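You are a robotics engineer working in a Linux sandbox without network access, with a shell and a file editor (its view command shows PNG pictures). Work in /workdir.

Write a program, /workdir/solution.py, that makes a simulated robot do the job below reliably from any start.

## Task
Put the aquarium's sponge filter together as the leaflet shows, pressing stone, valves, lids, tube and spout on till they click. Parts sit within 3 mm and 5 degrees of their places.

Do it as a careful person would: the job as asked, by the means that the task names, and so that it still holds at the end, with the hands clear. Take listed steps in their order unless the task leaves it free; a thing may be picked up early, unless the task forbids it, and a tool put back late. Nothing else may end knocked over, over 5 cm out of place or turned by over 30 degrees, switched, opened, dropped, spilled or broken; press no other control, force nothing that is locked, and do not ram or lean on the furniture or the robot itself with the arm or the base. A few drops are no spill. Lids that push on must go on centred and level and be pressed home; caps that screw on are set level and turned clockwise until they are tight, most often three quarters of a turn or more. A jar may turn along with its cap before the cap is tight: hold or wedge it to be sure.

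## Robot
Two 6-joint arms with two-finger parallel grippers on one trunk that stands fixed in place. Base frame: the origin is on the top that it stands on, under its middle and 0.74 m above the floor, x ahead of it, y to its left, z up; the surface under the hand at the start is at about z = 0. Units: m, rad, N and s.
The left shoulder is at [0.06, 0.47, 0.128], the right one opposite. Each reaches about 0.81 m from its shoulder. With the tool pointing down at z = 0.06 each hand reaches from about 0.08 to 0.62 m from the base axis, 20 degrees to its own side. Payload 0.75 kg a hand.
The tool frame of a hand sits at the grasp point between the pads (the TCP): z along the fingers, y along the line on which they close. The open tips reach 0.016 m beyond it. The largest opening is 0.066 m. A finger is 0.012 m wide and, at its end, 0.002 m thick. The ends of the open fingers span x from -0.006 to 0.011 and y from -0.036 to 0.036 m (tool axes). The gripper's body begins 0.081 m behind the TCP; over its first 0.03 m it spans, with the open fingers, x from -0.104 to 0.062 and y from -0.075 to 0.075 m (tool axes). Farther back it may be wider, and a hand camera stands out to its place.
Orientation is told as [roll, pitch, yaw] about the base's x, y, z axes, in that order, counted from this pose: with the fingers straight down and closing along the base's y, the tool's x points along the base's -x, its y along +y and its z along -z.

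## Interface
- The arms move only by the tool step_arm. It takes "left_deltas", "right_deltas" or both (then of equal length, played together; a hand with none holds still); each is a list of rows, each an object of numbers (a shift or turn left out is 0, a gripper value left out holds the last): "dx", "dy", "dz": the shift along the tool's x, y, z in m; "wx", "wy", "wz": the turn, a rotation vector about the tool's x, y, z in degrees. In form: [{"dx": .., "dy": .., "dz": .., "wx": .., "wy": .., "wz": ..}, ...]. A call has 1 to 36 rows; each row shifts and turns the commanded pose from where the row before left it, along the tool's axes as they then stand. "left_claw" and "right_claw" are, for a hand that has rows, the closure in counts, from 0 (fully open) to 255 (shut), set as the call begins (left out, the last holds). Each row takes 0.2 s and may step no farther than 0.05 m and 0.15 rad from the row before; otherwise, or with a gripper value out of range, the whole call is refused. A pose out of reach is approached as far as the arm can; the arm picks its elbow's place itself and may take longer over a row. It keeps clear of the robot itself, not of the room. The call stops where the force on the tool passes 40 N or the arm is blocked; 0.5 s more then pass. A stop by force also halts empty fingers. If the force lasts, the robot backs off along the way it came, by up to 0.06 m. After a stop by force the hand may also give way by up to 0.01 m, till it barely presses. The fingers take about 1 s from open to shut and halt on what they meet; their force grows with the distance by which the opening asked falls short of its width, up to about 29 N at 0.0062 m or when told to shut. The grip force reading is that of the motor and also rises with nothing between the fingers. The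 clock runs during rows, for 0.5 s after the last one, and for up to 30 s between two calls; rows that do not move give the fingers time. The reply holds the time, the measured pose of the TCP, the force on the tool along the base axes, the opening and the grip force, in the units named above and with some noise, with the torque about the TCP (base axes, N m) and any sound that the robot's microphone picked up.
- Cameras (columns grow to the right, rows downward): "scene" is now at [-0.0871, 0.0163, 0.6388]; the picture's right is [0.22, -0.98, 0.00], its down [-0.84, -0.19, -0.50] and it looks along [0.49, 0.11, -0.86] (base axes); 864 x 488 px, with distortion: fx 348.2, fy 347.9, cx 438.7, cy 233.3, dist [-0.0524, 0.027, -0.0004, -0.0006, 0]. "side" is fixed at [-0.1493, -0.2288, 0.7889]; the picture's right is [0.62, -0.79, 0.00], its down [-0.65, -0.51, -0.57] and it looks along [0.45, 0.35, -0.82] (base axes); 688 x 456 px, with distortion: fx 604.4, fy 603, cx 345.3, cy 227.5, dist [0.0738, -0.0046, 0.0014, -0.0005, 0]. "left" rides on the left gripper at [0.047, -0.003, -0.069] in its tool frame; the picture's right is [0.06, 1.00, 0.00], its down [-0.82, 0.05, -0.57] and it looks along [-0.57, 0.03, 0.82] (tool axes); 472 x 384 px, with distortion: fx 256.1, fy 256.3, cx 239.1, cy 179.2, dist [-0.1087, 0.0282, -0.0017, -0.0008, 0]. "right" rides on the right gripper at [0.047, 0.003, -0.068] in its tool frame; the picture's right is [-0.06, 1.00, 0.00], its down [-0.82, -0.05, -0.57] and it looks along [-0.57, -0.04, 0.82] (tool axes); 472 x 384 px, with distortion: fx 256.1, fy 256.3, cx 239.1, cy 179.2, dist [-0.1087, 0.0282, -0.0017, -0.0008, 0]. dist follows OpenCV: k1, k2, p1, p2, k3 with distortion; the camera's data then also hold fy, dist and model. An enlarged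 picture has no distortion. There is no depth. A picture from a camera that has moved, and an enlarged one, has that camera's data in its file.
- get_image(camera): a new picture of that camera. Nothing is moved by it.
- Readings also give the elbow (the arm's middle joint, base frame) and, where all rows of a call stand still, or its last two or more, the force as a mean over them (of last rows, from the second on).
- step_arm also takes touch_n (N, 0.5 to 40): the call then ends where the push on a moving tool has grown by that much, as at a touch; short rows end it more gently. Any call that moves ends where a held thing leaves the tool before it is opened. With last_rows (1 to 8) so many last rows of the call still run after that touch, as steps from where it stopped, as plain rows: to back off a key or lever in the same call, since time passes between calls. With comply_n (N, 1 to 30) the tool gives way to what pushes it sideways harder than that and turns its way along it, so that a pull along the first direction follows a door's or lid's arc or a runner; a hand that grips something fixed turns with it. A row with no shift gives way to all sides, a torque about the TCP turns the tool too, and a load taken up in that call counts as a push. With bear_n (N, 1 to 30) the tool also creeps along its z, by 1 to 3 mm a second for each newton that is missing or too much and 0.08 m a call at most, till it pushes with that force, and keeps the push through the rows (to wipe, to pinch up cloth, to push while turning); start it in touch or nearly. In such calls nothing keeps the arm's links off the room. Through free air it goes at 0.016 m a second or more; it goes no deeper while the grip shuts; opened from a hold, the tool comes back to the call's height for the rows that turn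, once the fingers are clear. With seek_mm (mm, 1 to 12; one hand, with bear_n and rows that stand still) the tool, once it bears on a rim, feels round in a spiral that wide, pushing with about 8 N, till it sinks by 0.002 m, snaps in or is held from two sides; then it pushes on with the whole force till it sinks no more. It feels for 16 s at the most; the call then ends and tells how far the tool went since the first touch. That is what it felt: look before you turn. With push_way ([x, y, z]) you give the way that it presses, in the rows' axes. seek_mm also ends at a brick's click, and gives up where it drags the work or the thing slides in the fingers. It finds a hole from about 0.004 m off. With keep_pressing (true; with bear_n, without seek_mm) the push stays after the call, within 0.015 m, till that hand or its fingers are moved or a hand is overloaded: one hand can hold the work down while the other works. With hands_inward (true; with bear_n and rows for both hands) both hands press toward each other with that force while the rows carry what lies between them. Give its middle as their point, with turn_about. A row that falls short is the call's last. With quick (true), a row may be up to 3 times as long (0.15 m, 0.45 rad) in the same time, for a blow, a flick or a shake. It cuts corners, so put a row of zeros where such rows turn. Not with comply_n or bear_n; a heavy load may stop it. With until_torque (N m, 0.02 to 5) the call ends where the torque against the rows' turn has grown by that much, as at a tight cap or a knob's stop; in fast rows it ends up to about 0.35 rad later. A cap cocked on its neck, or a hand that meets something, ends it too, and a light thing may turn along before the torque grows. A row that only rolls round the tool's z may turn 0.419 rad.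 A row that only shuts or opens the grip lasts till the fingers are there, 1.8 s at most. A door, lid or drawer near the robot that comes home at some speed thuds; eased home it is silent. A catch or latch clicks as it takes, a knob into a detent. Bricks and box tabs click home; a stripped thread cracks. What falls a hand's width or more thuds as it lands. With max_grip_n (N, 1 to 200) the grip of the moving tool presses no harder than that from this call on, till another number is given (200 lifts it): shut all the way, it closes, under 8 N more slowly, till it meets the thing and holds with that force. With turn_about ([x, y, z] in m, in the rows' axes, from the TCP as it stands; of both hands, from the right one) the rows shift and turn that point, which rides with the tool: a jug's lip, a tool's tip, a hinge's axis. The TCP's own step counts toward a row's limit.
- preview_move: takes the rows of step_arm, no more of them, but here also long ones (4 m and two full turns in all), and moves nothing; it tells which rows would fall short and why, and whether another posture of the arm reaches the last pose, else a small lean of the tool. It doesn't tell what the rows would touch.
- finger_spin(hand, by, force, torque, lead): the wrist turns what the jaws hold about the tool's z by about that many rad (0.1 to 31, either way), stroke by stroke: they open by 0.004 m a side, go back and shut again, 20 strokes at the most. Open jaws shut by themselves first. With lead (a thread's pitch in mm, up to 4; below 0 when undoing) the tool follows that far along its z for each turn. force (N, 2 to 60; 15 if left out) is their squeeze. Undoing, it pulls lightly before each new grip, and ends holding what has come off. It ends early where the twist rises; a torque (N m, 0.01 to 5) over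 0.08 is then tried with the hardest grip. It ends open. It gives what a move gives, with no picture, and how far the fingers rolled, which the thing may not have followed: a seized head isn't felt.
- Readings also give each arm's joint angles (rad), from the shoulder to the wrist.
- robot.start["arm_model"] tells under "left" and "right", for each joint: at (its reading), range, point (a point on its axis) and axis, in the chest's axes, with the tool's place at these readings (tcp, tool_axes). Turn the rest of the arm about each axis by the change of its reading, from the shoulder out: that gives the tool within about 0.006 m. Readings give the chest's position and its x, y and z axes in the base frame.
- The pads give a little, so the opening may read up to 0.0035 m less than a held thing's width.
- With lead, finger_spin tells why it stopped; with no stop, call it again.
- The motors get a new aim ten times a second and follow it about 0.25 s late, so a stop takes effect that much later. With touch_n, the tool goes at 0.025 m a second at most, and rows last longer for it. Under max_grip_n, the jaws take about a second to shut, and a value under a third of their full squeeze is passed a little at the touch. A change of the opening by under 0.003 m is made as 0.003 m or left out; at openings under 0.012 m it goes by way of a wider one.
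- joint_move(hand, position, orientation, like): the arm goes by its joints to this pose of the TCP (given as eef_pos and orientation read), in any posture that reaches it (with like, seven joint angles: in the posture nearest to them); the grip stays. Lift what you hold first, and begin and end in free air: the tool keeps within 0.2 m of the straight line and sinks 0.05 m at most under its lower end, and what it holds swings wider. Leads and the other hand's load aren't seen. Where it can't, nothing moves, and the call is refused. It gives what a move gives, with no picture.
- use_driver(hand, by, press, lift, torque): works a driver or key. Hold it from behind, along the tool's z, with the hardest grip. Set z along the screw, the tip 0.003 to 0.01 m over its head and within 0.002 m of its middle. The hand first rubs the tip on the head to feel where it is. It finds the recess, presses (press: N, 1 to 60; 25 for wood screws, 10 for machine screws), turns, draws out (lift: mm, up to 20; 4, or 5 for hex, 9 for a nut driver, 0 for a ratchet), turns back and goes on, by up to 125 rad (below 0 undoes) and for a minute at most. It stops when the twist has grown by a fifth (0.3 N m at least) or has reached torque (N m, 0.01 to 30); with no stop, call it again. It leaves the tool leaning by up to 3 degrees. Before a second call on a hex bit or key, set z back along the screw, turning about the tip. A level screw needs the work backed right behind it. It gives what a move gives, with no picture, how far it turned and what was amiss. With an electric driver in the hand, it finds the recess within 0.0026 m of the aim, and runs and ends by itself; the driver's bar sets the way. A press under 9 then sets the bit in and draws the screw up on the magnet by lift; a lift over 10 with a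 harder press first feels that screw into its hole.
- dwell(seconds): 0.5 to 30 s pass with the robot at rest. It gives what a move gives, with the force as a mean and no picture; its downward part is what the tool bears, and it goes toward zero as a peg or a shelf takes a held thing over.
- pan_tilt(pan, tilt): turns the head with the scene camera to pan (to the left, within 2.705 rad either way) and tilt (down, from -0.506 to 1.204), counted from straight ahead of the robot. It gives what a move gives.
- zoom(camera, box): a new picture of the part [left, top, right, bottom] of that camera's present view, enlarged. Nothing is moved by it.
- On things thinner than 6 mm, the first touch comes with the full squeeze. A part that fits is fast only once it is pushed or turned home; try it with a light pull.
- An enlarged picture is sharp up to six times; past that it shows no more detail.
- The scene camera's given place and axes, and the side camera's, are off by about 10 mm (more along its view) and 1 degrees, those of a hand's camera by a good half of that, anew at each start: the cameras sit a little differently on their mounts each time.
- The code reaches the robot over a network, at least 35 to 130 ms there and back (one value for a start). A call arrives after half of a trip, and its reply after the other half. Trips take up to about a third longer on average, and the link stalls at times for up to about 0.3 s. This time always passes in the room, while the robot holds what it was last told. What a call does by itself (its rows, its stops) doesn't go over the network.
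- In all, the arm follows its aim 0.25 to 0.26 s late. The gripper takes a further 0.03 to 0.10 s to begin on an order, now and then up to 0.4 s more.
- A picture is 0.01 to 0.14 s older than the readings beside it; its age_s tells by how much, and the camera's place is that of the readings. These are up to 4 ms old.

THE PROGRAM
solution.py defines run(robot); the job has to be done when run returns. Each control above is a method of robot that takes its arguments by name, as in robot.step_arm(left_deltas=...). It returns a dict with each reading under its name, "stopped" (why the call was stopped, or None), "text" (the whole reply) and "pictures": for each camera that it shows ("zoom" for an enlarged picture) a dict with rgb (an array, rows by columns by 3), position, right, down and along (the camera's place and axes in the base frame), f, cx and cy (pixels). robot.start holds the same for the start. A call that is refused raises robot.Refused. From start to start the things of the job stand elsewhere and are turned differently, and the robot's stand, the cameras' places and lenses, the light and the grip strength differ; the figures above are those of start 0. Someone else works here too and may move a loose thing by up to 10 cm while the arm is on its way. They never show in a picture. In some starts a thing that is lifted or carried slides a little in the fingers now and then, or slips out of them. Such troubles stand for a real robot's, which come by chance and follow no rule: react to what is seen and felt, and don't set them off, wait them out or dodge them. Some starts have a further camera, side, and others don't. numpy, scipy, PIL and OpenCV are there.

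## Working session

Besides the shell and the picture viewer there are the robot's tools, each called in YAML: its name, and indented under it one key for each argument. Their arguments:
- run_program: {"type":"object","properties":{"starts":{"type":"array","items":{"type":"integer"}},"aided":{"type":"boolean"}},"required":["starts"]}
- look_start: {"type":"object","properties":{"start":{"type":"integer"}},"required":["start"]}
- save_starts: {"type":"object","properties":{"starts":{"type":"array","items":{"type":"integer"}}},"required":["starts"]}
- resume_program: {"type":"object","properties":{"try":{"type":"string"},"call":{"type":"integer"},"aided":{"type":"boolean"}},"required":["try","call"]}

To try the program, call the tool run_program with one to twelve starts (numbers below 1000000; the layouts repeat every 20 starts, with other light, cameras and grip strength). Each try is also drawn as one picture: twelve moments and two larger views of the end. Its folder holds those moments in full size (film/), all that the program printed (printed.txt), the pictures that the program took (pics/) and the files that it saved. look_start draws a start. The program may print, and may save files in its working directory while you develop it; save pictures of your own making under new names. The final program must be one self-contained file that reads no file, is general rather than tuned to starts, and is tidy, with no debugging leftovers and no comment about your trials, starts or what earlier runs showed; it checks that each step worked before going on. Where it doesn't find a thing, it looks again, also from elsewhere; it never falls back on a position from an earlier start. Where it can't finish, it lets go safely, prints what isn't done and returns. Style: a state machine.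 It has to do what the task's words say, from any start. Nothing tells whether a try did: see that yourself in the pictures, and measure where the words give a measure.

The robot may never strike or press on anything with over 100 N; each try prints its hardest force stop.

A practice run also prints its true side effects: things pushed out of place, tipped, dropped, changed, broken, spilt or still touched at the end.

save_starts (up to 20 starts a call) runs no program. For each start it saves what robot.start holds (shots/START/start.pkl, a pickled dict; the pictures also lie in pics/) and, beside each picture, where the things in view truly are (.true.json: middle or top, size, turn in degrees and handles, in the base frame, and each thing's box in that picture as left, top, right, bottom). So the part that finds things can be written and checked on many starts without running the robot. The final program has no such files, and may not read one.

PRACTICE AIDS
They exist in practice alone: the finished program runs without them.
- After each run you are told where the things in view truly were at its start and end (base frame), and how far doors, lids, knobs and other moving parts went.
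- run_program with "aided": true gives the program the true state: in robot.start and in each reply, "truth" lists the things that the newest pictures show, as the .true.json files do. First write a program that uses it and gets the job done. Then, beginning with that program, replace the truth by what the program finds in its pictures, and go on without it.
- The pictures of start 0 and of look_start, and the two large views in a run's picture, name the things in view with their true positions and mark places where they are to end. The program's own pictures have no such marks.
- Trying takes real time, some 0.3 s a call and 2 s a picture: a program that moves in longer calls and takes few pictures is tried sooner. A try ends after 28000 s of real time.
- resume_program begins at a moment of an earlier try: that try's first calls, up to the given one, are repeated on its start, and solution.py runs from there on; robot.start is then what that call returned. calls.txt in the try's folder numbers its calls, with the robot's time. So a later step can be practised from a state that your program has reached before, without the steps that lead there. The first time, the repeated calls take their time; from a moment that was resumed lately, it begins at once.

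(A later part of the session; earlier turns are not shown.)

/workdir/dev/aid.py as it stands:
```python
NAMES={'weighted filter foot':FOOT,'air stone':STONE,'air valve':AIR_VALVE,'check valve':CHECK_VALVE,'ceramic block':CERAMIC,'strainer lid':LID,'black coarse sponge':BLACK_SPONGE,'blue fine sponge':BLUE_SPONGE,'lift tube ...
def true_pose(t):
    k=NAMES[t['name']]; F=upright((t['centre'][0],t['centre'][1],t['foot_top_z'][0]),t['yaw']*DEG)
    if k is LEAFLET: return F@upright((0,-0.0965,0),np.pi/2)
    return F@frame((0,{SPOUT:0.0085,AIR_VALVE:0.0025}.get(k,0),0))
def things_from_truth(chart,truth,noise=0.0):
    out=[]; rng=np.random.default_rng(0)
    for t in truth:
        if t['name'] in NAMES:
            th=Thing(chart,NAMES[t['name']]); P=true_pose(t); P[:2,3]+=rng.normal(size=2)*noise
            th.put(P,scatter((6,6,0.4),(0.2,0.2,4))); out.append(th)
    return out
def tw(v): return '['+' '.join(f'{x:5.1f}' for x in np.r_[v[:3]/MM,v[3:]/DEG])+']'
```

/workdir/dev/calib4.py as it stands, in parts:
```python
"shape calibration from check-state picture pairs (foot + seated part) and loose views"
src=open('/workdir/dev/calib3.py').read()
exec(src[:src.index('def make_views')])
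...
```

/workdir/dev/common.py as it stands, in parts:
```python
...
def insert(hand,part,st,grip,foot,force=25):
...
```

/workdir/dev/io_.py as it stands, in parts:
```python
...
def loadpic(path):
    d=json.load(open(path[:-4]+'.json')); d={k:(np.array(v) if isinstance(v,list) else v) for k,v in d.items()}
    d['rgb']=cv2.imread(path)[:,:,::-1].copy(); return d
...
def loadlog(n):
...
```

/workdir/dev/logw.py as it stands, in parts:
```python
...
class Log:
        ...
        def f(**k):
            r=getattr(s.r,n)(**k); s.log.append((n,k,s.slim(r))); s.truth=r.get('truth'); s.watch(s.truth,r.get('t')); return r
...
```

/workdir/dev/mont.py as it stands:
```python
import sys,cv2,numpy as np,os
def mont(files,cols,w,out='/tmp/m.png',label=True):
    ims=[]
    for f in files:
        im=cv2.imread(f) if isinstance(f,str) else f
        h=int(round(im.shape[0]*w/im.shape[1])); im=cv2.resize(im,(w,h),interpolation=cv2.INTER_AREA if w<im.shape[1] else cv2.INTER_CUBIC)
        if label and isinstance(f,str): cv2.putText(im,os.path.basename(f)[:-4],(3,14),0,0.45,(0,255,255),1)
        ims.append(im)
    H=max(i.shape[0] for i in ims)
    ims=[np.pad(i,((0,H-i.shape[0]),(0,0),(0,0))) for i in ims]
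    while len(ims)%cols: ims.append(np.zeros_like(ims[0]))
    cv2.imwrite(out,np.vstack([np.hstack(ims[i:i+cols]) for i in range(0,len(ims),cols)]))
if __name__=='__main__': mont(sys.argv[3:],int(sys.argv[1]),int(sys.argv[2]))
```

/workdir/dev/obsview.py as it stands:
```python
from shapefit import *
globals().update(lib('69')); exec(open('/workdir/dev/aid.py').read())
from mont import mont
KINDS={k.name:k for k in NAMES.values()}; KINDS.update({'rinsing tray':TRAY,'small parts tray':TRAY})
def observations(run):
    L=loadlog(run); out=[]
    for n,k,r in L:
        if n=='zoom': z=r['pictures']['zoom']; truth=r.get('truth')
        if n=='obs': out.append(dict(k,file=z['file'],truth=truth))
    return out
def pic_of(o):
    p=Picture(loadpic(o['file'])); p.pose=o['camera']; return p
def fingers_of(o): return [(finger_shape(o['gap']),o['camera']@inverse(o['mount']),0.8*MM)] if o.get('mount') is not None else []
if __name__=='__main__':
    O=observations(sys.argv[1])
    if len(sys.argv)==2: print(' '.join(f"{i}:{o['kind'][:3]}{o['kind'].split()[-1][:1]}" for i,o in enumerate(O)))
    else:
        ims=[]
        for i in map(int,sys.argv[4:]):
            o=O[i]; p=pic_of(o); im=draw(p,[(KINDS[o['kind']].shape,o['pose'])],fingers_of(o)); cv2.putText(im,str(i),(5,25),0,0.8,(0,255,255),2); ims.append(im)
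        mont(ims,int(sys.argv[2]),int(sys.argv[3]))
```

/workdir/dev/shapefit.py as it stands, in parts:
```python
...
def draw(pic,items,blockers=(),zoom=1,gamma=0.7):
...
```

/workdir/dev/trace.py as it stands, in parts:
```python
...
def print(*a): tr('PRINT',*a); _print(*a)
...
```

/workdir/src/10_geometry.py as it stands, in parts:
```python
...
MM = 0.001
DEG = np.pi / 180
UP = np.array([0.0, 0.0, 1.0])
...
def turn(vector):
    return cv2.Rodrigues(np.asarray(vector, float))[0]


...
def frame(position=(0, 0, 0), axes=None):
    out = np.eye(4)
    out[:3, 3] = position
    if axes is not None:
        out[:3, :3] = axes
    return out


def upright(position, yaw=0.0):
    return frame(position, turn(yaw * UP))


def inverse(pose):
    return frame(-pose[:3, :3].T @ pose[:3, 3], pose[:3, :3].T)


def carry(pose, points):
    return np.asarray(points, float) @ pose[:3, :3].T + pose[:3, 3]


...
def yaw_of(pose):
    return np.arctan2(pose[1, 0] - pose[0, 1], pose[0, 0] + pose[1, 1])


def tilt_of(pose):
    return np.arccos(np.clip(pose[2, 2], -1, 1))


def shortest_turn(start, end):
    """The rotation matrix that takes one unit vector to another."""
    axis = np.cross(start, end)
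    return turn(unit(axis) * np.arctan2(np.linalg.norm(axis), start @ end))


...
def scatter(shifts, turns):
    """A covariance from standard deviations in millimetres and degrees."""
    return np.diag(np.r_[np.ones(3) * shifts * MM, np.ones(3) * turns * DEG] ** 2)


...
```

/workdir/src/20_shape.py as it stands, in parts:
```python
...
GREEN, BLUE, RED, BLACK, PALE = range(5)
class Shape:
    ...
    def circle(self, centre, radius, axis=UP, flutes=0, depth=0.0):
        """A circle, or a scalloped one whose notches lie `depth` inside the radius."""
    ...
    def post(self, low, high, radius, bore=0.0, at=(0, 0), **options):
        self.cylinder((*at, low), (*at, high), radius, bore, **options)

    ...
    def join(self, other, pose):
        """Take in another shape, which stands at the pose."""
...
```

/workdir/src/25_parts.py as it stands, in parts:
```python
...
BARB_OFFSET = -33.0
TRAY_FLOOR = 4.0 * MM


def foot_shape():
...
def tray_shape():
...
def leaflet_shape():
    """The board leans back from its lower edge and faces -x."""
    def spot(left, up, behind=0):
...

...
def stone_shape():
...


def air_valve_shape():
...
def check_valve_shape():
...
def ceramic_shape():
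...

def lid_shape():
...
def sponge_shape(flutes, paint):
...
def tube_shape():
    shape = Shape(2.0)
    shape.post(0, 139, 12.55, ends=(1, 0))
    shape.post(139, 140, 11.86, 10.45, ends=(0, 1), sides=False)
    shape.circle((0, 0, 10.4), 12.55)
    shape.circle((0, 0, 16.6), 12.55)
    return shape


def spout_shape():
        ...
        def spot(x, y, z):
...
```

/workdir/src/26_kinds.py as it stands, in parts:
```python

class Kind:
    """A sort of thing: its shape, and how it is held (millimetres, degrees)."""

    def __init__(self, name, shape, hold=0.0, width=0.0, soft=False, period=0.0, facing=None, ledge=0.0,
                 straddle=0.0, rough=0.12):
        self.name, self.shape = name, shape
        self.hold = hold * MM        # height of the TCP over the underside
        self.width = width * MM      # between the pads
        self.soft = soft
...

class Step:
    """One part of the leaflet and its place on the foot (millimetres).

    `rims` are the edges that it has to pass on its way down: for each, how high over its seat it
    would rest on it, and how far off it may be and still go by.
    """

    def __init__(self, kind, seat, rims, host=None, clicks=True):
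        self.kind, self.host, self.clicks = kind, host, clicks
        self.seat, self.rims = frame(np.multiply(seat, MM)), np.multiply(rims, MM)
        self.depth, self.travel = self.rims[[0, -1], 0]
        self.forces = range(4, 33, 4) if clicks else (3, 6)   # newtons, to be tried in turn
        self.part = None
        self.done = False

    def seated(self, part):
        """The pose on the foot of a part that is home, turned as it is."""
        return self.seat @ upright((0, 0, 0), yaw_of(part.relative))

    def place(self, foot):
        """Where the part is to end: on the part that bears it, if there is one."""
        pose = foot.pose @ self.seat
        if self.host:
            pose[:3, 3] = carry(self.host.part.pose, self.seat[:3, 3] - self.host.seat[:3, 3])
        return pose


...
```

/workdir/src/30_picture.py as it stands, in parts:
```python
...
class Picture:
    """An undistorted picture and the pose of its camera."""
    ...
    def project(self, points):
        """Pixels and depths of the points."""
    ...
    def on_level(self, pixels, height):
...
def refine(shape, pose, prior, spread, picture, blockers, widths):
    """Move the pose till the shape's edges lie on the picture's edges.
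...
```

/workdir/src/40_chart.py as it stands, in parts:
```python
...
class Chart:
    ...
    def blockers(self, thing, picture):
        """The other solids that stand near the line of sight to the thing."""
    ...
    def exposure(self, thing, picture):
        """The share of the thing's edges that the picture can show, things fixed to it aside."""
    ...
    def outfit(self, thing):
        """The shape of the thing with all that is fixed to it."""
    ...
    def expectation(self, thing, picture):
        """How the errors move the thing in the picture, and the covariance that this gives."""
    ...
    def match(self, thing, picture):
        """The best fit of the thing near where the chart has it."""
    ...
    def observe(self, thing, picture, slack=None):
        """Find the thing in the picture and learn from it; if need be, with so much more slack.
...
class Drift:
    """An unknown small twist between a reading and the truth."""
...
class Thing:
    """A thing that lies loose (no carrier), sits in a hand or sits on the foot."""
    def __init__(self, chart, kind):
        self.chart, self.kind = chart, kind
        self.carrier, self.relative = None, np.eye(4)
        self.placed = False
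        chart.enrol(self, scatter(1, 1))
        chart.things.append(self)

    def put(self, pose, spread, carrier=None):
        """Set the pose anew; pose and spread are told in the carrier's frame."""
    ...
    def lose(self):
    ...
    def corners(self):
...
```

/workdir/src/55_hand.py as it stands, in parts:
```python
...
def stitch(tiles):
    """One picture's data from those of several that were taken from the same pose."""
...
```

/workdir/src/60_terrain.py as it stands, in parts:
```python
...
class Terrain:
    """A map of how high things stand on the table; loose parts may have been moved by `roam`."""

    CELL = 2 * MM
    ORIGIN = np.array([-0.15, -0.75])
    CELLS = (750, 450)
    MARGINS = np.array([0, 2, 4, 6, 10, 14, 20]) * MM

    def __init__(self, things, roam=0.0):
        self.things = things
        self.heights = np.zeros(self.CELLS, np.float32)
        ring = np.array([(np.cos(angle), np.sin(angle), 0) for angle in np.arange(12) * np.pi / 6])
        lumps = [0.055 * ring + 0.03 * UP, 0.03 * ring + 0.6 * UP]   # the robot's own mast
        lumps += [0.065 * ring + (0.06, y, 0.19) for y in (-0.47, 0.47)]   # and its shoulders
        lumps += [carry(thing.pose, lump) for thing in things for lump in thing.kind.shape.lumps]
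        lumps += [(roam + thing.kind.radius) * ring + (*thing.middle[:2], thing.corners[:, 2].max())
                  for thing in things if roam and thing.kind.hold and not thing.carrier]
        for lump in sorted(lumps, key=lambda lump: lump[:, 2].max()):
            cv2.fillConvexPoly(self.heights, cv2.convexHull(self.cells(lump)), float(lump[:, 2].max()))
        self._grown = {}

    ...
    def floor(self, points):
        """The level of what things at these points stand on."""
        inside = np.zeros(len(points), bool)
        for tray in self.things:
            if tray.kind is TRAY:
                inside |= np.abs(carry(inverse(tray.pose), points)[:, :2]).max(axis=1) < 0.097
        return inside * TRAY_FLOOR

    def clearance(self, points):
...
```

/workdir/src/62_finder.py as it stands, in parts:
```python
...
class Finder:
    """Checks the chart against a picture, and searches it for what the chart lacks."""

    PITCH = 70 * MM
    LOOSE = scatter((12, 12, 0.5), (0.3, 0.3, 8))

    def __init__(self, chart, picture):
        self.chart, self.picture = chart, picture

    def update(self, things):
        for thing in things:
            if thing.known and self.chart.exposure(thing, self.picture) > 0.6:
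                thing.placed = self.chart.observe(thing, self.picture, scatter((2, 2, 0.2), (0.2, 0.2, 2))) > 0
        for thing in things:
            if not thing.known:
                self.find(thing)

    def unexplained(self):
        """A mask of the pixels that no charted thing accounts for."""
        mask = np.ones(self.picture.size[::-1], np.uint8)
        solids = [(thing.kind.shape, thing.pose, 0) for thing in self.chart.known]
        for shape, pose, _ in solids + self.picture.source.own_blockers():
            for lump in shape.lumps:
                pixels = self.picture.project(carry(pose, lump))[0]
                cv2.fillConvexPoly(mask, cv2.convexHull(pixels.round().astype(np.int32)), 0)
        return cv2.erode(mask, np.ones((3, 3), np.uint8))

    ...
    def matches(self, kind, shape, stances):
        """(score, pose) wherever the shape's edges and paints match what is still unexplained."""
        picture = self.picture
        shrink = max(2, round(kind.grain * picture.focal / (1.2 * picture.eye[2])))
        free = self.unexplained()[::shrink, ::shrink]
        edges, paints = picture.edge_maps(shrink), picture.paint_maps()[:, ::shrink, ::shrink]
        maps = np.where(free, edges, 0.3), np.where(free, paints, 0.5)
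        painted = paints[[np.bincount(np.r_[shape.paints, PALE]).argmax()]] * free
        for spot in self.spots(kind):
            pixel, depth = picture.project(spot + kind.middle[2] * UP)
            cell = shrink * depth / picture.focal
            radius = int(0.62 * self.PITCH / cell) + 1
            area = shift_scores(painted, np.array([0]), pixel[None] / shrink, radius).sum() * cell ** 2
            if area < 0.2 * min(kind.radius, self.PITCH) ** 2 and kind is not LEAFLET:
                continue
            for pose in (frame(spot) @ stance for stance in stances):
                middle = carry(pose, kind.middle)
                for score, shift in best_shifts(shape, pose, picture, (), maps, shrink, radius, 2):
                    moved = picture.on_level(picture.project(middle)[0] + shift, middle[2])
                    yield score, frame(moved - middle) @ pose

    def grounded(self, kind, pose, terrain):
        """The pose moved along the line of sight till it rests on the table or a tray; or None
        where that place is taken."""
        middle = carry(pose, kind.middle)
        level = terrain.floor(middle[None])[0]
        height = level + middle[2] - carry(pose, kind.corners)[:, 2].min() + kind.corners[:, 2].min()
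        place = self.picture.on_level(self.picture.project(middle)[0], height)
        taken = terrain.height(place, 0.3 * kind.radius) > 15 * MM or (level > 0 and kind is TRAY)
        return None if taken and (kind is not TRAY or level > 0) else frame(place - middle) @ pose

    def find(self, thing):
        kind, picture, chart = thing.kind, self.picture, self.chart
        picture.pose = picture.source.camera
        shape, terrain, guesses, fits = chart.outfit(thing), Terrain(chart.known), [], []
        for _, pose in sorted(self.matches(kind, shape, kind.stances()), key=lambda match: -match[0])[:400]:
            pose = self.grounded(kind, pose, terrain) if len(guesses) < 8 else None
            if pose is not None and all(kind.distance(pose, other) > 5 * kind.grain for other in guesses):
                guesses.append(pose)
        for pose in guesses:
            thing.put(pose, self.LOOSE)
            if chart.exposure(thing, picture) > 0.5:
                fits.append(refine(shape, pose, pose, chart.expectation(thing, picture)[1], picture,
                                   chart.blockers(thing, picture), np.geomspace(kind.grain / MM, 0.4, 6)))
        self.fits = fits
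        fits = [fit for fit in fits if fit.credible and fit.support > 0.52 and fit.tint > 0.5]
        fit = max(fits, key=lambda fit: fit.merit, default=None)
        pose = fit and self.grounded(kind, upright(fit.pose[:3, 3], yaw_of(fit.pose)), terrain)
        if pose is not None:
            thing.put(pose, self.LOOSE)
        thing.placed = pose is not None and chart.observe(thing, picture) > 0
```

View /tmp/g.png

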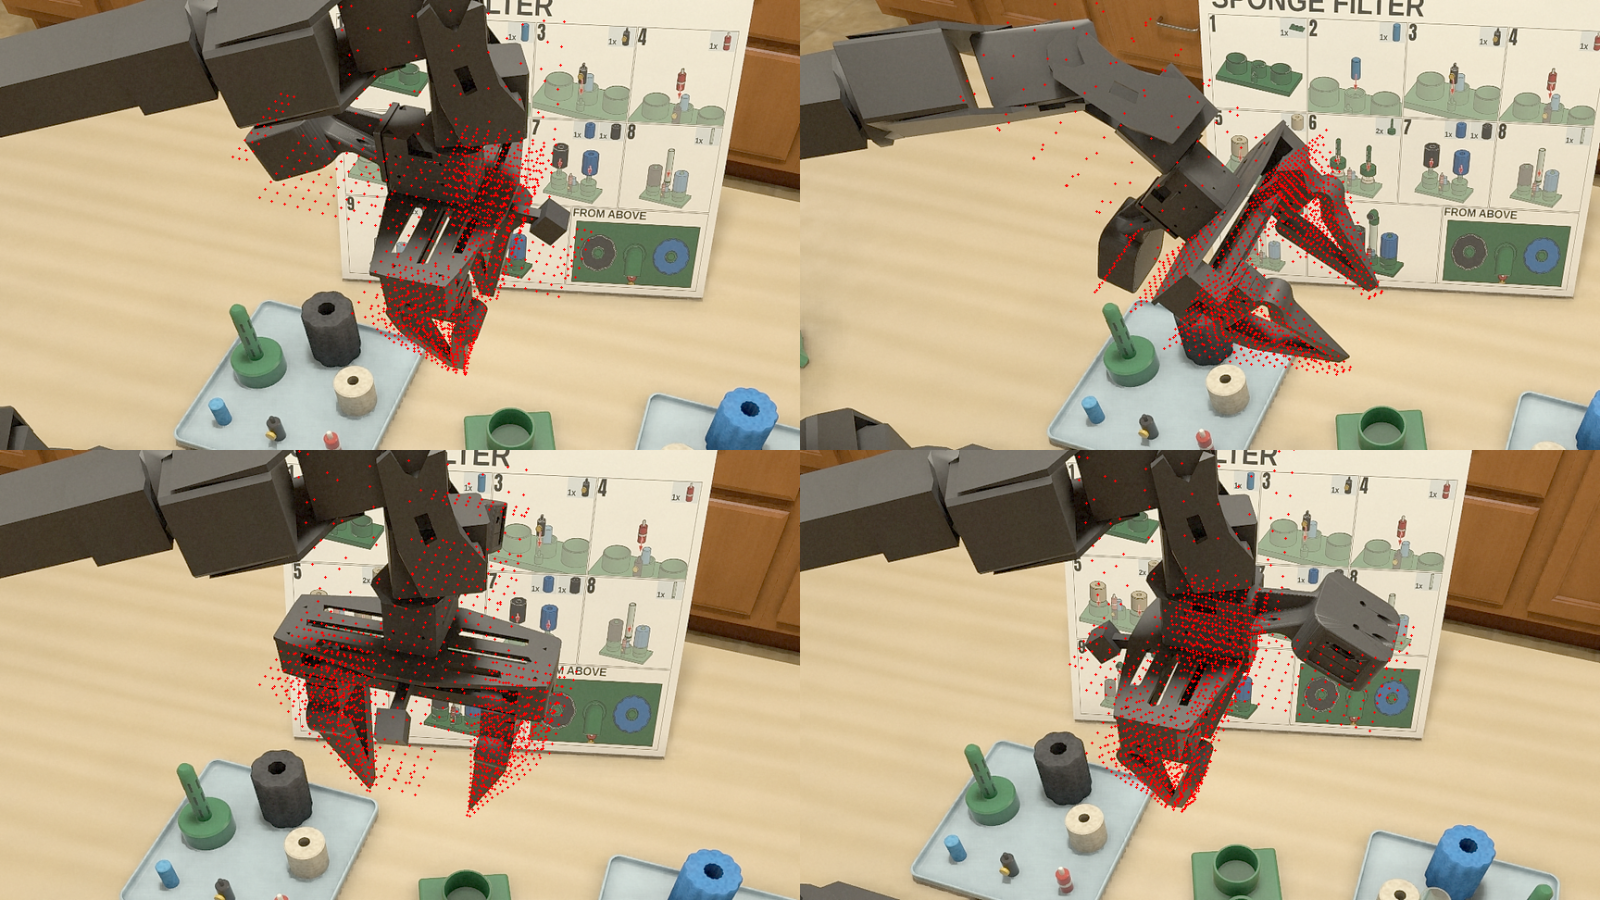

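View /tmp/m.png

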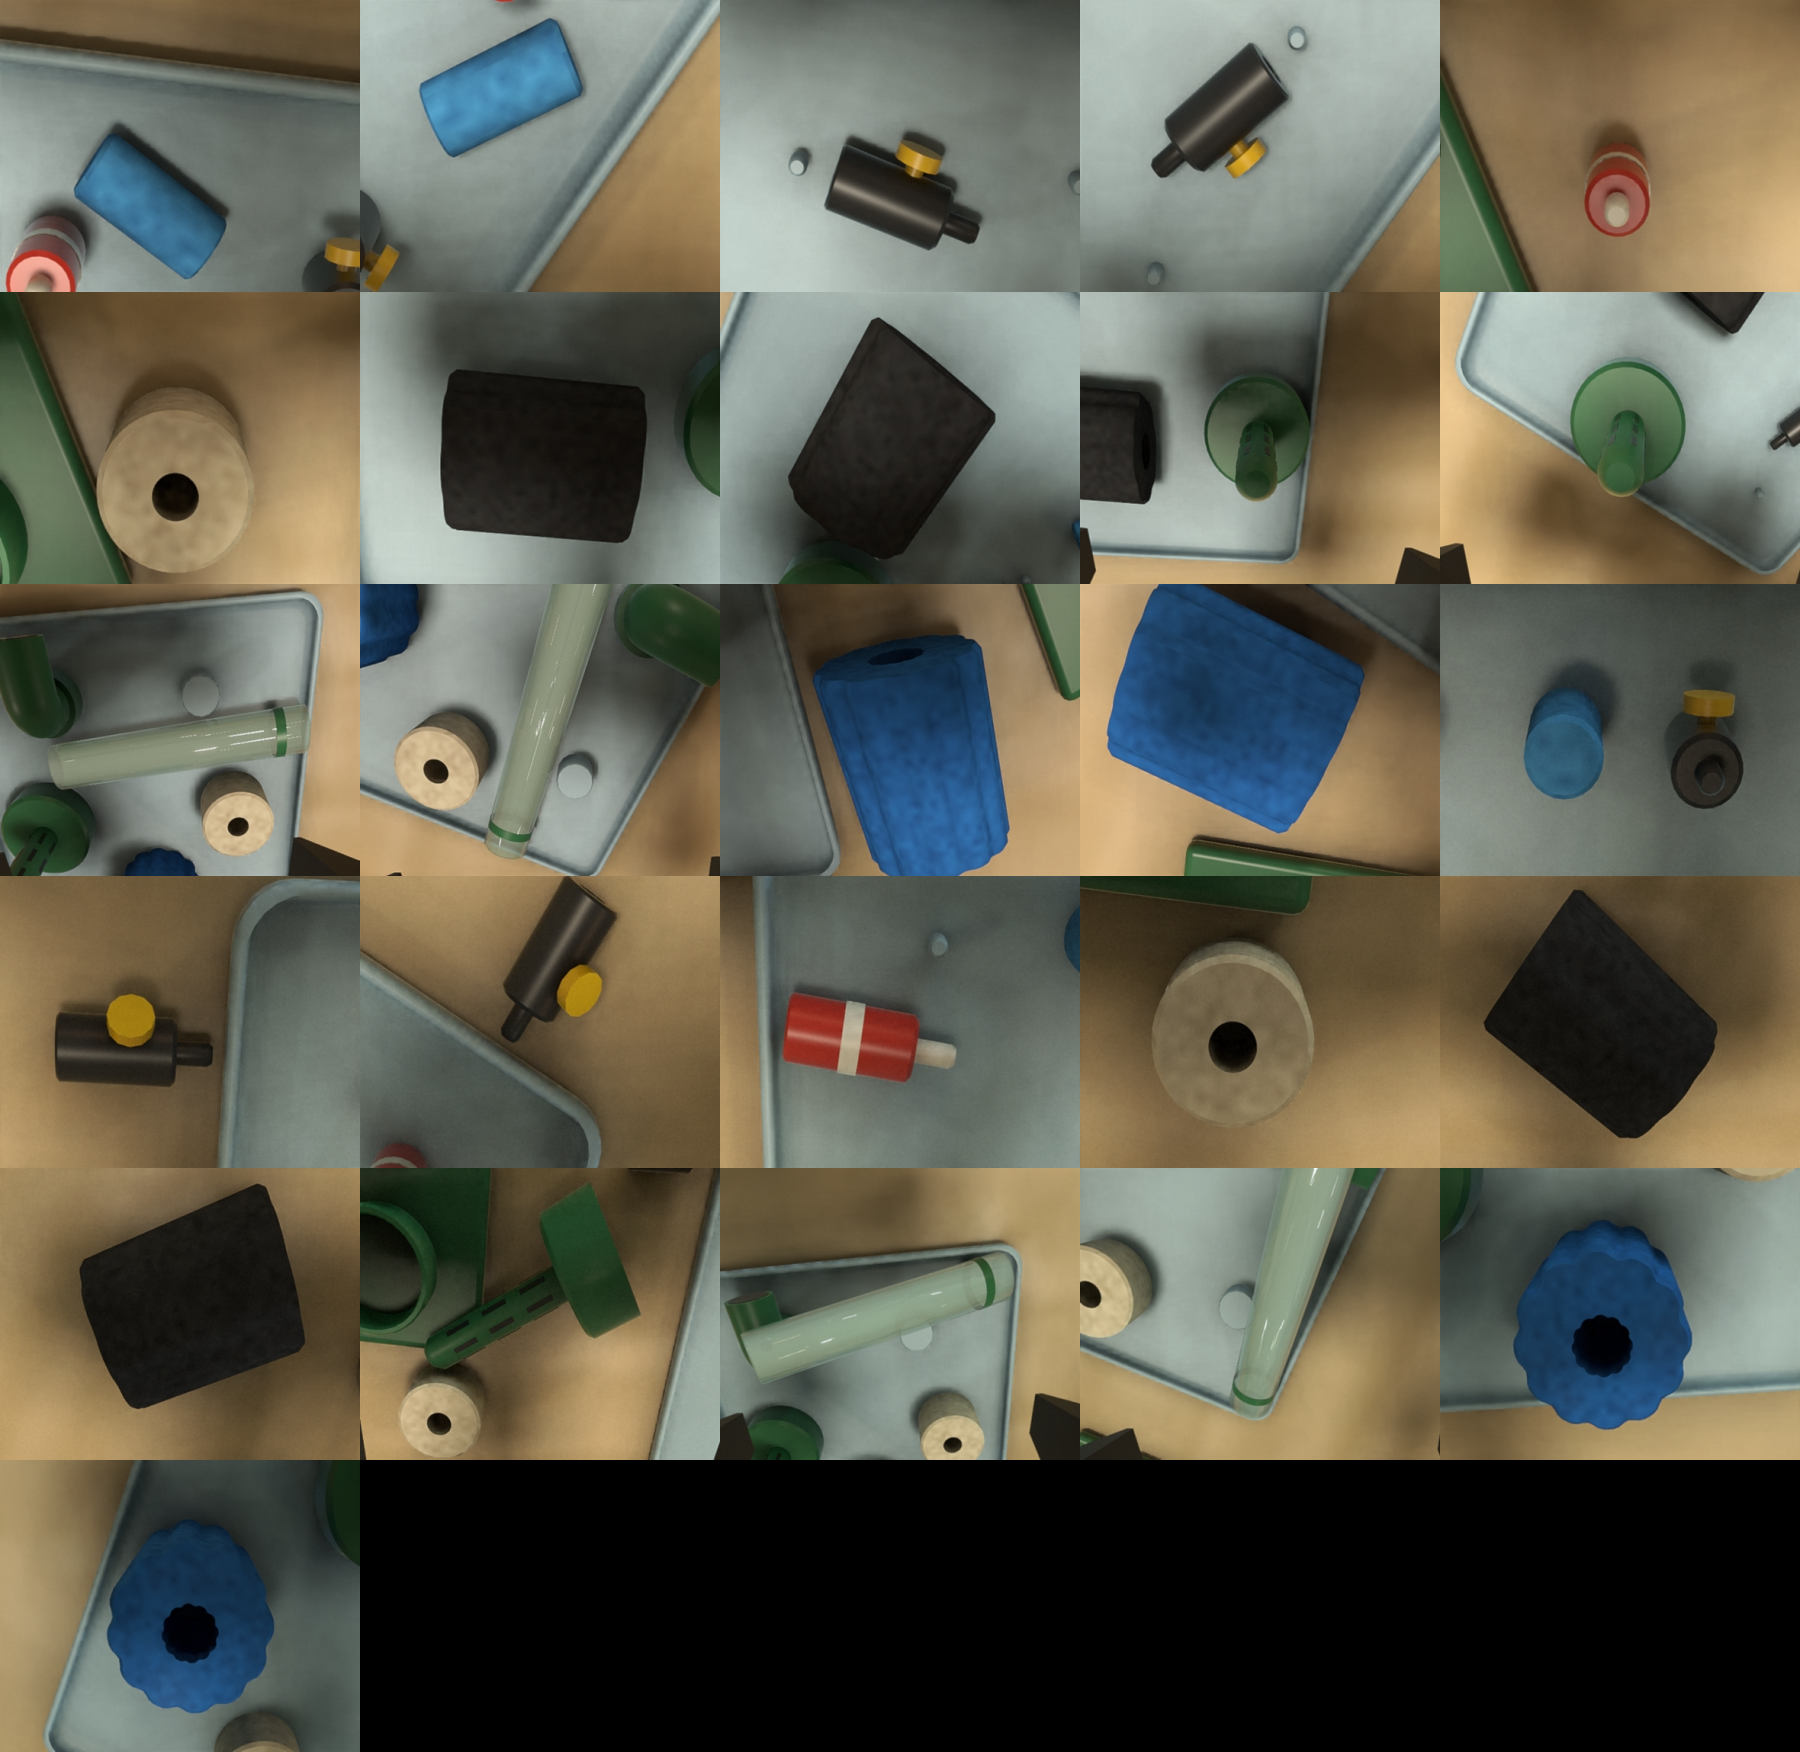

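```bash
cd /workdir; python3 - <<'E'
import sys; sys.path.insert(0,'/workdir/dev'); from sub import sub
s=open('src/26_kinds.py').read()
a=s.index('class Kind:'); b=s.index('class Step:')
s=s[:a]+'''class Lying:
    """How a part may lie after a fall (degrees), and where it can be taken then (millimetres)."""

    def __init__(self, heights, width, aside=0.0, tilts=(90,), rolls=(0,)):
        self.pinches = [np.array([0.0, aside, height]) * MM for height in heights]
        self.width, self.tilt = width * MM, tilts[0] * DEG
        self.turns = [turn((0, tilt * DEG, 0)) @ turn(roll * DEG * UP) for tilt in tilts for roll in rolls]


class Kind:
    """A sort of thing: its shape, and how it is held (millimetres, degrees)."""

    def __init__(self, name, shape, lying=None, hold=0.0, width=0.0, soft=False, period=0.0, facing=None,
                 ledge=0.0, straddle=0.0, peg=0.0, rough=0.12):
        self.name, self.shape, self.lying = name, shape, lying
        self.pinch = hold * MM * UP     # where the pads meet it when it stands
        self.width = width * MM         # and how far apart they are then
        self.soft = soft
        self.period = period * DEG      # turn after which it looks the same; 0 for a round thing
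        self.facing = facing            # for a thing that has to point some way: the hand's best heading on it
        self.ledge = ledge * MM         # height at which the fingertips can press it home
        self.straddle = straddle * MM   # how far apart they stay there
        self.peg = peg * MM             # radius of the tray's peg on which it waits
        self.rough = rough              # by how much the shape may differ from the real thing
        self.corners = np.vstack(shape.lumps)
        self.middle = (self.corners.min(axis=0) + self.corners.max(axis=0)) / 2
        self.extent = np.linalg.norm(self.corners - self.middle, axis=1).max()
        self.height = self.corners[:, 2].max()
        self.radius = np.linalg.norm(self.corners[:, :2], axis=1).max()
        self.grain = max(self.extent / 22, 1.5 * MM)   # how coarsely it can be searched for

    def resting(self, axes, spot=(0, 0, 0)):
        """The pose, turned so, in which it rests with its middle over the spot."""
        lowest = min(0.0, (self.corners @ axes[2]).min())
        return frame(np.subtract(spot, (*axes[:2] @ self.middle, lowest)), axes)

    def stances(self):
        """The poses in which it may stand at the origin."""
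        if self is LEAFLET:
            return [upright((0, 0, 0), yaw) for yaw in np.arange(-30, 31, 5) * DEG]
        count = int(self.period * self.radius / (2.5 * self.grain)) + 1
        return [upright((0, 0, 0), index * self.period / count) for index in range(count)]

    def tumbles(self):
        """The poses in which it may lie at the origin."""
        yaws = np.linspace(0, 2 * np.pi, int(2 * self.extent / self.grain), endpoint=False)
        return [self.resting(turn(yaw * UP) @ axes) for axes in self.lying.turns for yaw in yaws]

    def distance(self, pose, other):
        """How far its corners are apart in the two poses."""
        return np.abs(carry(pose, self.corners) - carry(other, self.corners)).max()

    def fills(self, gap):
        """Whether shut fingers that stand so far apart can be holding it."""
        return 0.55 * self.width < gap < self.lying.width + 3 * MM


FOOT = Kind("foot", foot_shape(), period=360)
TRAY = Kind("tray", tray_shape(), period=90, rough=2)
LEAFLET = Kind("leaflet", leaflet_shape(), period=360, rough=6)
STONE = Kind("air stone", stone_shape(), Lying([19], 15), hold=20, width=14, ledge=30, peg=2)
AIR_VALVE = Kind("air valve", air_valve_shape(), Lying([17], 19, -2.5, rolls=range(0, 360, 60)),
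                 hold=14, width=13, period=360, facing=90, ledge=25, peg=3)
CHECK_VALVE = Kind("check valve", check_valve_shape(), Lying([20], 14), hold=14, width=13, ledge=27, peg=3)
CERAMIC = Kind("ceramic block", ceramic_shape(), Lying([22], 40), hold=34, width=39, ledge=36, straddle=20)
LID = Kind("strainer lid", lid_shape(), Lying([55, 42, 70], 16, tilts=(106, 92)), hold=33, width=16, ledge=24)
SPONGE = dict(lying=Lying([44, 32], 52), hold=46, width=50, soft=True, ledge=65, straddle=28, rough=0.3)
BLACK_SPONGE = Kind("black sponge", sponge_shape(8, BLACK), period=45, **SPONGE)
BLUE_SPONGE = Kind("blue sponge", sponge_shape(12, BLUE), period=30, **SPONGE)
TUBE = Kind("lift tube", tube_shape(), Lying([105, 80, 55, 30], 25, tilts=(90, 72, 108)),
            hold=102, width=24, ledge=118, peg=10)
SPOUT = Kind("spout", spout_shape(), Lying([24], 45, -10, rolls=(0, 180, 270)),
             hold=12, width=30, period=360, facing=-90, ledge=18, peg=12)


'''+s[b:]
open('src/26_kinds.py','w').write(s)
sub('src/25_parts.py','''    shape.circle((0, 0, 10.4), 12.55)
    shape.circle((0, 0, 16.6), 12.55)
''','''    shape.paint = GREEN
    shape.post(10.4, 16.6, 12.55, sides=False)
''')
sub('src/10_geometry.py','''def shortest_turn(''','''def stands(pose):
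    return tilt_of(pose) < 7 * DEG


def shortest_turn(''')

s=open('src/62_finder.py').read()
s=s.replace('''    LOOSE = scatter((12, 12, 0.5), (0.3, 0.3, 8))
''','''    LOOSE = scatter((12, 12, 0.5), (0.3, 0.3, 8))
    FALLEN = scatter((12, 12, 3), 8)
''')
a=s.index('    def update('); b=s.index('    def unexplained')
s=s[:a]+'''    def verify(self, things):
        """Strike off those of the things that are plainly no longer where the chart has them."""
        for thing in things:
            if thing.known and self.chart.exposure(thing, self.picture) > 0.6:
                if not self.chart.observe(thing, self.picture, scatter((2, 2, 0.2), (0.2, 0.2, 2))):
                    thing.lose()

    def complete(self, things):
        for thing in things:
            if not thing.known:
                self.find(thing)

'''+s[b:]
s=s.replace('picture.project(spot + kind.middle[2] * UP)\n            cell','picture.project(spot + carry(stances[0], kind.middle)[2] * UP)\n            cell')
a=s.index('    def grounded(')
s=s[:a]+'''    def grounded(self, kind, pose, terrain):
        """The pose moved along the line of sight till it rests on what is under it; or None
        where that place is taken."""
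        middle = carry(pose, kind.middle)
        level = terrain.floor(middle[None])[0]
        height = level + carry(kind.resting(pose[:3, :3]), kind.middle)[2]
        place = self.picture.on_level(self.picture.project(middle)[0], height)
        room = 15 * MM if stands(pose) else height + 5 * MM
        taken = level > 0 if kind is TRAY else terrain.height(place, 0.3 * kind.radius) > room
        return None if taken else frame(place - middle) @ pose

    def fits(self, thing, stances, spread, terrain, count):
        """The convincing fits of the thing, starting from the best few matches of the stances."""
        kind, picture, chart = thing.kind, self.picture, self.chart
        shape, guesses, fits = chart.outfit(thing), [], []
        for _, pose in sorted(self.matches(kind, shape, stances), key=lambda match: -match[0])[:50 * count]:
            pose = self.grounded(kind, pose, terrain) if len(guesses) < count else None
            if pose is not None and all(kind.distance(pose, other) > 5 * kind.grain for other in guesses):
                guesses.append(pose)
        for pose in guesses:
            thing.put(pose, spread)
            if chart.exposure(thing, picture) > 0.5:
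                fits.append(refine(shape, pose, pose, chart.expectation(thing, picture)[1], picture,
                                   chart.blockers(thing, picture), np.geomspace(kind.grain / MM, 0.4, 6)))
        thing.lose()
        return [fit for fit in fits if fit.credible and fit.support > 0.52 and fit.tint > 0.5]

    def find(self, thing):
        """Search for the thing standing; failing a clear match, lying too."""
        kind, terrain = thing.kind, Terrain(self.chart.known)
        self.picture.pose = self.picture.source.camera
        fits = self.fits(thing, kind.stances(), self.LOOSE, terrain, 8)
        if kind.lying and not any(fit.support > 0.62 for fit in fits):
            fits += self.fits(thing, kind.tumbles(), self.FALLEN, terrain, 16)
            fits += self.fits(thing, kind.stances(), self.FALLEN, terrain, 4)
        for fit in sorted(fits, key=lambda fit: -fit.merit)[:1]:
            pose = upright(fit.pose[:3, 3], yaw_of(fit.pose)) if stands(fit.pose) else fit.pose
            pose = self.grounded(kind, pose, terrain)
            if pose is not None:
                thing.put(pose, self.LOOSE if stands(pose) else self.FALLEN)
                if not self.chart.observe(thing, self.picture):
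                    thing.lose()
'''
open('src/62_finder.py','w').write(s)

sub('src/60_terrain.py','''        inside = np.zeros(len(points), bool)
        for tray in self.things:
            if tray.kind is TRAY:
                inside |= np.abs(carry(inverse(tray.pose), points)[:, :2]).max(axis=1) < 0.097
        return inside * TRAY_FLOOR
''','''        levels = np.zeros(len(points))
        for thing in self.things:
            if thing.kind in self.FLOORS:
                *half, level = np.multiply(self.FLOORS[thing.kind], MM)
                levels[(np.abs(carry(inverse(thing.pose), points)[:, :2]) < half).all(axis=1)] = level
        return levels
''')
sub('src/60_terrain.py','''    MARGINS = np.array([0, 2, 4, 6, 10, 14, 20]) * MM
''','''    MARGINS = np.array([0, 2, 4, 6, 10, 14, 20]) * MM
    FLOORS = {TRAY: (97, 97, 4), FOOT: (88, 43, 12)}   # half their length and width, and their level
''')
sub('src/60_terrain.py','thing.kind.hold and not','thing.kind.lying and not')
sub('src/60_terrain.py','for lump in thing.kind.shape.lumps]','for lump in thing.kind.shape.lumps + thing.pegs]')
sub('src/25_parts.py','TRAY_FLOOR = 4.0 * MM\n','')
sub('src/40_chart.py','''        self.placed = False
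        chart.enrol''','''        self.placed, self.pegs = False, []
        chart.enrol''')
E
grep -n "TRAY_FLOOR\|\.hold\b" src/*.py dev/*.py | grep -v "^dev/\(calib\|exp\)" | cut -c1-140; cat dev/surv.py | head -40; grep -n "def loadlog\|def loadpic\|def lib\|def draw" -A7 dev/shapefit.py dev/*.py | head -50
```

```text
src/65_plan.py:19:        return frame(carry(pose, (0, 0, self.kind.hold - PINCH[2])), axes) @ frame(-PINCH)
src/70_worker.py:118:        above = kind.height - kind.hold + self.TIP[2] + 6 * MM
src/70_worker.py:133:        held[1, 3] -= carry(held, (0, 0, kind.hold - PINCH[2]))[1]
src/90_job.py:77:        self.written_off = {thing for thing in self.missing if not thing.kind.hold and thing is not self.foot}
src/90_job.py:88:            planner, hold = self.planner(self.hand.load), self.hand.hold
src/90_job.py:185:                plan = self.planner(hand.load).stand_with(*hand.hold, for_good=True)
dev/common.py:36:    k=part.kind; gap=min(k.width+22*MM,0.066); above=k.height-k.hold+16*MM
dev/common.py:49:    ax=carry(sq,(0,0,k.hold-PINCH[2])); sq[1,3]-=ax[1]
dev/common.py:94:    hand.move(raised(hand.pose,k.height-k.hold+16*MM+10*MM),0.01)
dev/e10.py:36:    k=part.kind; gap=min(k.width+22*MM,0.066); above=k.height-k.hold+16*MM
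dev/e10.py:49:    ax=carry(sq,(0,0,k.hold-PINCH[2])); sq[1,3]-=ax[1]
dev/e10.py:94:    hand.move(raised(hand.pose,k.height-k.hold+16*MM+10*MM),0.01)
dev/e9.py:36:    k=part.kind; gap=min(k.width+22*MM,0.066); above=k.height-k.hold+16*MM
dev/e9.py:49:    ax=carry(sq,(0,0,k.hold-PINCH[2])); sq[1,3]-=ax[1]
dev/e9.py:84:    hand.move(raised(hand.pose,k.height-k.hold+16*MM+10*MM),0.01)
from obsview import *
import time
class FakeHead(Head):
    def __init__(s,chart,given): s.chart=chart; s.drift=Drift(chart,scatter((9,9,14),1.0)); s.given=given
ORDER=[FOOT,LEAFLET,TRAY,TRAY,BLACK_SPONGE,BLUE_SPONGE,LID,LID,SPOUT,CERAMIC,CERAMIC,TUBE,AIR_VALVE,CHECK_VALVE,STONE]
def survey(data,truth,verbose=False):
    chart=Chart(); p=Picture(data); p.source=FakeHead(chart,p.pose); F=Finder(chart,p); out=[]
    for k in ORDER:
        th=Thing(chart,k); t0=time.time(); F.find(th)
        fs=sorted(F.fits,key=lambda f:-f.merit)
        far=[f for f in fs if np.linalg.norm(f.pose[:3,3]-fs[0].pose[:3,3])>0.02]
        out.append((th,f'{time.time()-t0:.0f}s '+' '.join(f'{f.support:.2f}/{f.tint:.2f}/{f.count}' for f in fs[:2]+far[:1])))
    T=[(NAMES[t['name']],true_pose(t)) for t in truth if t['name'] in NAMES]
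    foot=out[0][0]; D=[P for k,P in T if k is FOOT][0]@inverse(foot.pose)
    for th,s in out:
        e=min((twist_between(P,D@th.pose) for k,P in T if k is th.kind),key=lambda e:np.linalg.norm(e[:3]))
        if th.kind.period: e[5]=(e[5]+th.kind.period/2)%th.kind.period-th.kind.period/2
        else: e[5]=0
        bad=not th.known or np.linalg.norm(e[:3])>0.008+0.002*th.kind.rough or (abs(e[5])>8*DEG and th.kind.period>1)
        if verbose or bad: print(f'  {th.kind.name:14s} {th.known} {tw(e)} {s}', 'BAD' if bad else '')
    return chart,p
if __name__=='__main__':
  for s in sys.argv[2:]:
    L=loadlog(f'8_{s}'); z=[r['pictures'] for n,k,r in L if n in('zoom','get_image')]
    tiles=[undist(loadpic(z[0]['scene']['file']))]+[loadpic(a['zoom']['file']) for a in (z[4],z[1],z[2],z[3])]
    t0=time.time(); chart,p=survey(stitch(tiles),L[0][2]['truth'],sys.argv[1]=='v'); print(s,p.size,round(time.time()-t0))
    p.pose=p.source.camera; cv2.imwrite(f'/tmp/s{s}.png',draw(p,[(t.kind.shape,t.pose) for t in chart.known]))
dev/shapefit.py:3:def draw(pic,items,blockers=(),zoom=1,gamma=0.7):
dev/shapefit.py-4-    im=(255*(pic.rgb[:,:,::-1]/255.)**gamma).astype(np.uint8)
dev/shapefit.py-5-    if zoom!=1: im=cv2.resize(im,None,fx=zoom,fy=zoom,interpolation=cv2.INTER_CUBIC)
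dev/shapefit.py-6-    for shape,pose in items:
dev/shapefit.py-7-        s=EdgeSamples(shape,pose,pic,blockers)
dev/shapefit.py-8-        if len(s)<4: continue
dev/shapefit.py-9-        w=np.maximum(0.25*MM,0.8/s.scale)
dev/shapefit.py-10-        o,st=s.peaks(3*np.median(w)); seen,cr=match_edges(o,st,np.zeros(len(s)),w)
--
dev/io_.py:3:def lib(upto='99'):
dev/io_.py-4-    g={}
dev/io_.py-5-    for f in sorted(glob.glob('/workdir/src/*.py')):
dev/io_.py-6-        if os.path.basename(f)[:2]<=upto: exec(compile(open(f).read(),f,'exec'),g)
dev/io_.py-7-    return g
dev/io_.py:8:def loadpic(path):
dev/io_.py-9-    d=json.load(open(path[:-4]+'.json')); d={k:(np.array(v) if isinstance(v,list) else v) for k,v in d.items()}
dev/io_.py-10-    d['rgb']=cv2.imread(path)[:,:,::-1].copy(); return d
dev/io_.py-11-def rundir(n): return glob.glob(f'/workdir/runs/{int(n):03d}_*')[0]
dev/io_.py:12:def loadlog(n):
dev/io_.py-13-    "log entries with their pictures attached, in order"
dev/io_.py-14-    d=rundir(n); L=pickle.load(open(d+'/log.pkl','rb'))
dev/io_.py-15-    files=[f for f in sorted(glob.glob(d+'/pics/*.png'),key=lambda f:int(os.path.basename(f).split('_')[0])) if not os.path.basename(f).startswith('000')]
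dev/io_.py-16-    i=0
dev/io_.py-17-    for n_,k,r in L[1:]:
dev/io_.py-18-        for c,p in r.get('pictures',{}).items():
dev/io_.py-19-            p['file']=files[i]; i+=1
--
dev/shapefit.py:3:def draw(pic,items,blockers=(),zoom=1,gamma=0.7):
dev/shapefit.py-4-    im=(255*(pic.rgb[:,:,::-1]/255.)**gamma).astype(np.uint8)
dev/shapefit.py-5-    if zoom!=1: im=cv2.resize(im,None,fx=zoom,fy=zoom,interpolation=cv2.INTER_CUBIC)
dev/shapefit.py-6-    for shape,pose in items:
dev/shapefit.py-7-        s=EdgeSamples(shape,pose,pic,blockers)
dev/shapefit.py-8-        if len(s)<4: continue
dev/shapefit.py-9-        w=np.maximum(0.25*MM,0.8/s.scale)
dev/shapefit.py-10-        o,st=s.peaks(3*np.median(w)); seen,cr=match_edges(o,st,np.zeros(len(s)),w)
```

```bash
cd /workdir/dev; cat > fallen.py <<'E'
"fallen.py RUN: the finder on the head's pictures after each drop"
from obsview import *
import time
class FakeHead(Head):
    def __init__(s,chart,given): s.chart=chart; s.drift=Drift(chart,scatter(2,0.2)); s.given=given
def scene(tiles,k):
    chart=Chart(); p=Picture(stitch([loadpic(z['file']) for z in tiles])); p.pose=k['camera']; p.source=FakeHead(chart,p.pose)
    for n,P in k['others']: Thing(chart,KINDS[n]).put(P,scatter(1,1))
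    return chart,p
if __name__=='__main__':
  zs=[]; ims=[]; run=sys.argv[1]
  for n,k,r in loadlog(run):
    if n=='zoom': zs.append(r['pictures']['zoom'])
    if n=='drop':
        chart,p=scene(zs[-9:],k); kind=KINDS[k['kind']]; th=Thing(chart,kind); F=Finder(chart,p); got=[]; f0=F.fits
        F.fits=lambda *a:(got.append(f0(*a)),got[-1])[1]
        t0=time.time(); F.find(th)
        foot=[t for t in chart.things if t.kind is FOOT][0]; tf=[t for t in k['truth'] if NAMES.get(t['name']) is FOOT][0]
        D=true_pose(tf)@inverse(foot.pose); c=carry(D,th.middle)
        t=min((t for t in k['truth'] if NAMES.get(t['name']) is kind),key=lambda t:np.linalg.norm(t['centre']-c))
        print(f"{kind.name:14s} {th.known} err {(c-t['centre'])/MM} tilt {tilt_of(th.pose)/DEG:.0f}/{t['tilt']} {time.time()-t0:.0f}s",' | '.join(' '.join(f"{f.support:.2f}/{f.tint:.2f}@{np.linalg.norm(carry(f.pose,kind.middle)-th.middle)/MM:.0f}" for f in sorted(g,key=lambda f:-f.merit)[:5]) for g in got),flush=True)
        p.pose=p.source.camera; im=draw(p,[(kind.shape,th.pose)]); u=p.project(th.middle)[0].astype(int); h=130
        ims.append(cv2.copyMakeBorder(im,h,h,h,h,0)[u[1]:u[1]+2*h,u[0]:u[0]+2*h])
  cv2.imwrite(f'/tmp/f{run}.png',np.hstack(ims))
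E
python3 fallen.py 19_51 > /tmp/b1.txt 2>&1 & python3 fallen.py 19_52 > /tmp/b2.txt 2>&1; wait; cat /tmp/b1.txt /tmp/b2.txt; python3 -c "
import cv2,numpy as np; cv2.imwrite('/tmp/m.png',np.vstack([cv2.imread(f'/tmp/f19_{s}.png') for s in (51,52)]))"
```

```text
air stone      True err [ 0.57  -0.204 -0.15 ] tilt 91/90 5s 0.84/0.97@0 0.78/0.96@0 0.70/0.77@8 0.72/0.71@9 0.52/0.83@9 | 0.84/0.97@0 0.78/0.96@0 0.70/0.77@8 0.72/0.71@9 0.56/0.59@6 | 0.52/0.83@9
air valve      True err [ 1.221  1.573 -1.184] tilt 94/90 68s 0.70/0.81@2 0.67/0.62@2 0.62/0.78@8 0.58/0.79@5 0.59/0.78@8 | 0.70/0.81@2 0.67/0.62@2 0.62/0.78@8 0.58/0.79@5 0.59/0.78@8 | 
check valve    True err [ 0.362  0.212 -0.617] tilt 0/0 4s 0.78/0.77@1
ceramic block  True err [0.639 0.691 0.511] tilt 0/180 5s 0.70/0.81@1
black sponge   True err [-0.327 -0.934  1.251] tilt 90/90 13s 0.77/1.00@0 0.77/1.00@1 0.74/1.00@1 | 0.77/1.00@0 0.77/1.00@1 0.74/1.00@1 | 
strainer lid   True err [ 1.839  1.595 -0.742] tilt 0/0 4s 0.89/0.86@2
lift tube      True err [-1.034 -0.299 -0.603] tilt 90/90 57s 0.76/0.98@0 0.71/0.96@6 0.67/0.96@10 0.61/0.98@19 0.58/0.96@14 | 0.76/0.98@0 0.71/0.96@6 0.67/0.96@10 0.61/0.98@19 0.58/0.96@14 | 
blue sponge    True err [-2.417 -0.658  1.74 ] tilt 90/90 8s 0.90/1.00@1 0.90/1.00@1 0.86/1.00@1 0.68/0.69@6 0.66/0.51@21 | 0.90/1.00@1 0.90/1.00@1 0.86/1.00@1 0.68/0.69@6 0.66/0.51@21 | 
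air stone      True err [ 1.903 -0.077  0.635] tilt 0/0 5s 0.77/0.99@0
air valve      True err [ 3.561  0.985 -1.808] tilt 90/90 61s 0.73/0.69@2 0.61/0.50@212 0.56/0.56@4 | 0.73/0.69@2 0.61/0.50@212 0.56/0.56@4 | 
check valve    True err [ 1.503 -0.372  0.208] tilt 89/90 6s 0.82/0.82@1 0.70/0.76@10 | 0.82/0.82@1 0.70/0.76@10 | 
ceramic block  True err [ 0.349 -1.246  0.854] tilt 0/0 6s 0.68/0.84@1
black sponge   True err [ 4.311 -0.646 -2.154] tilt 90/90 17s 0.71/0.98@5 0.67/0.99@3 | 0.71/0.98@5 0.67/0.99@3 | 
strainer lid   True err [ 0.131 -0.62   0.273] tilt 95/96 11s 0.78/0.93@0 0.78/0.93@1 0.58/0.91@5 | 0.78/0.93@0 0.78/0.93@1 0.58/0.91@5 | 
lift tube      True err [-0.564 -0.173 -0.561] tilt 67/69 55s 0.79/0.99@2 0.74/0.98@3 0.68/0.99@11 0.67/0.97@16 0.67/0.95@17 | 0.79/0.99@2 0.74/0.98@3 0.68/0.99@11 0.67/0.97@16 0.67/0.95@17 | 
blue sponge    True err [-2.116 -1.073 -0.568] tilt 0/0 3s 0.88/1.00@1 0.88/1.00@1
```

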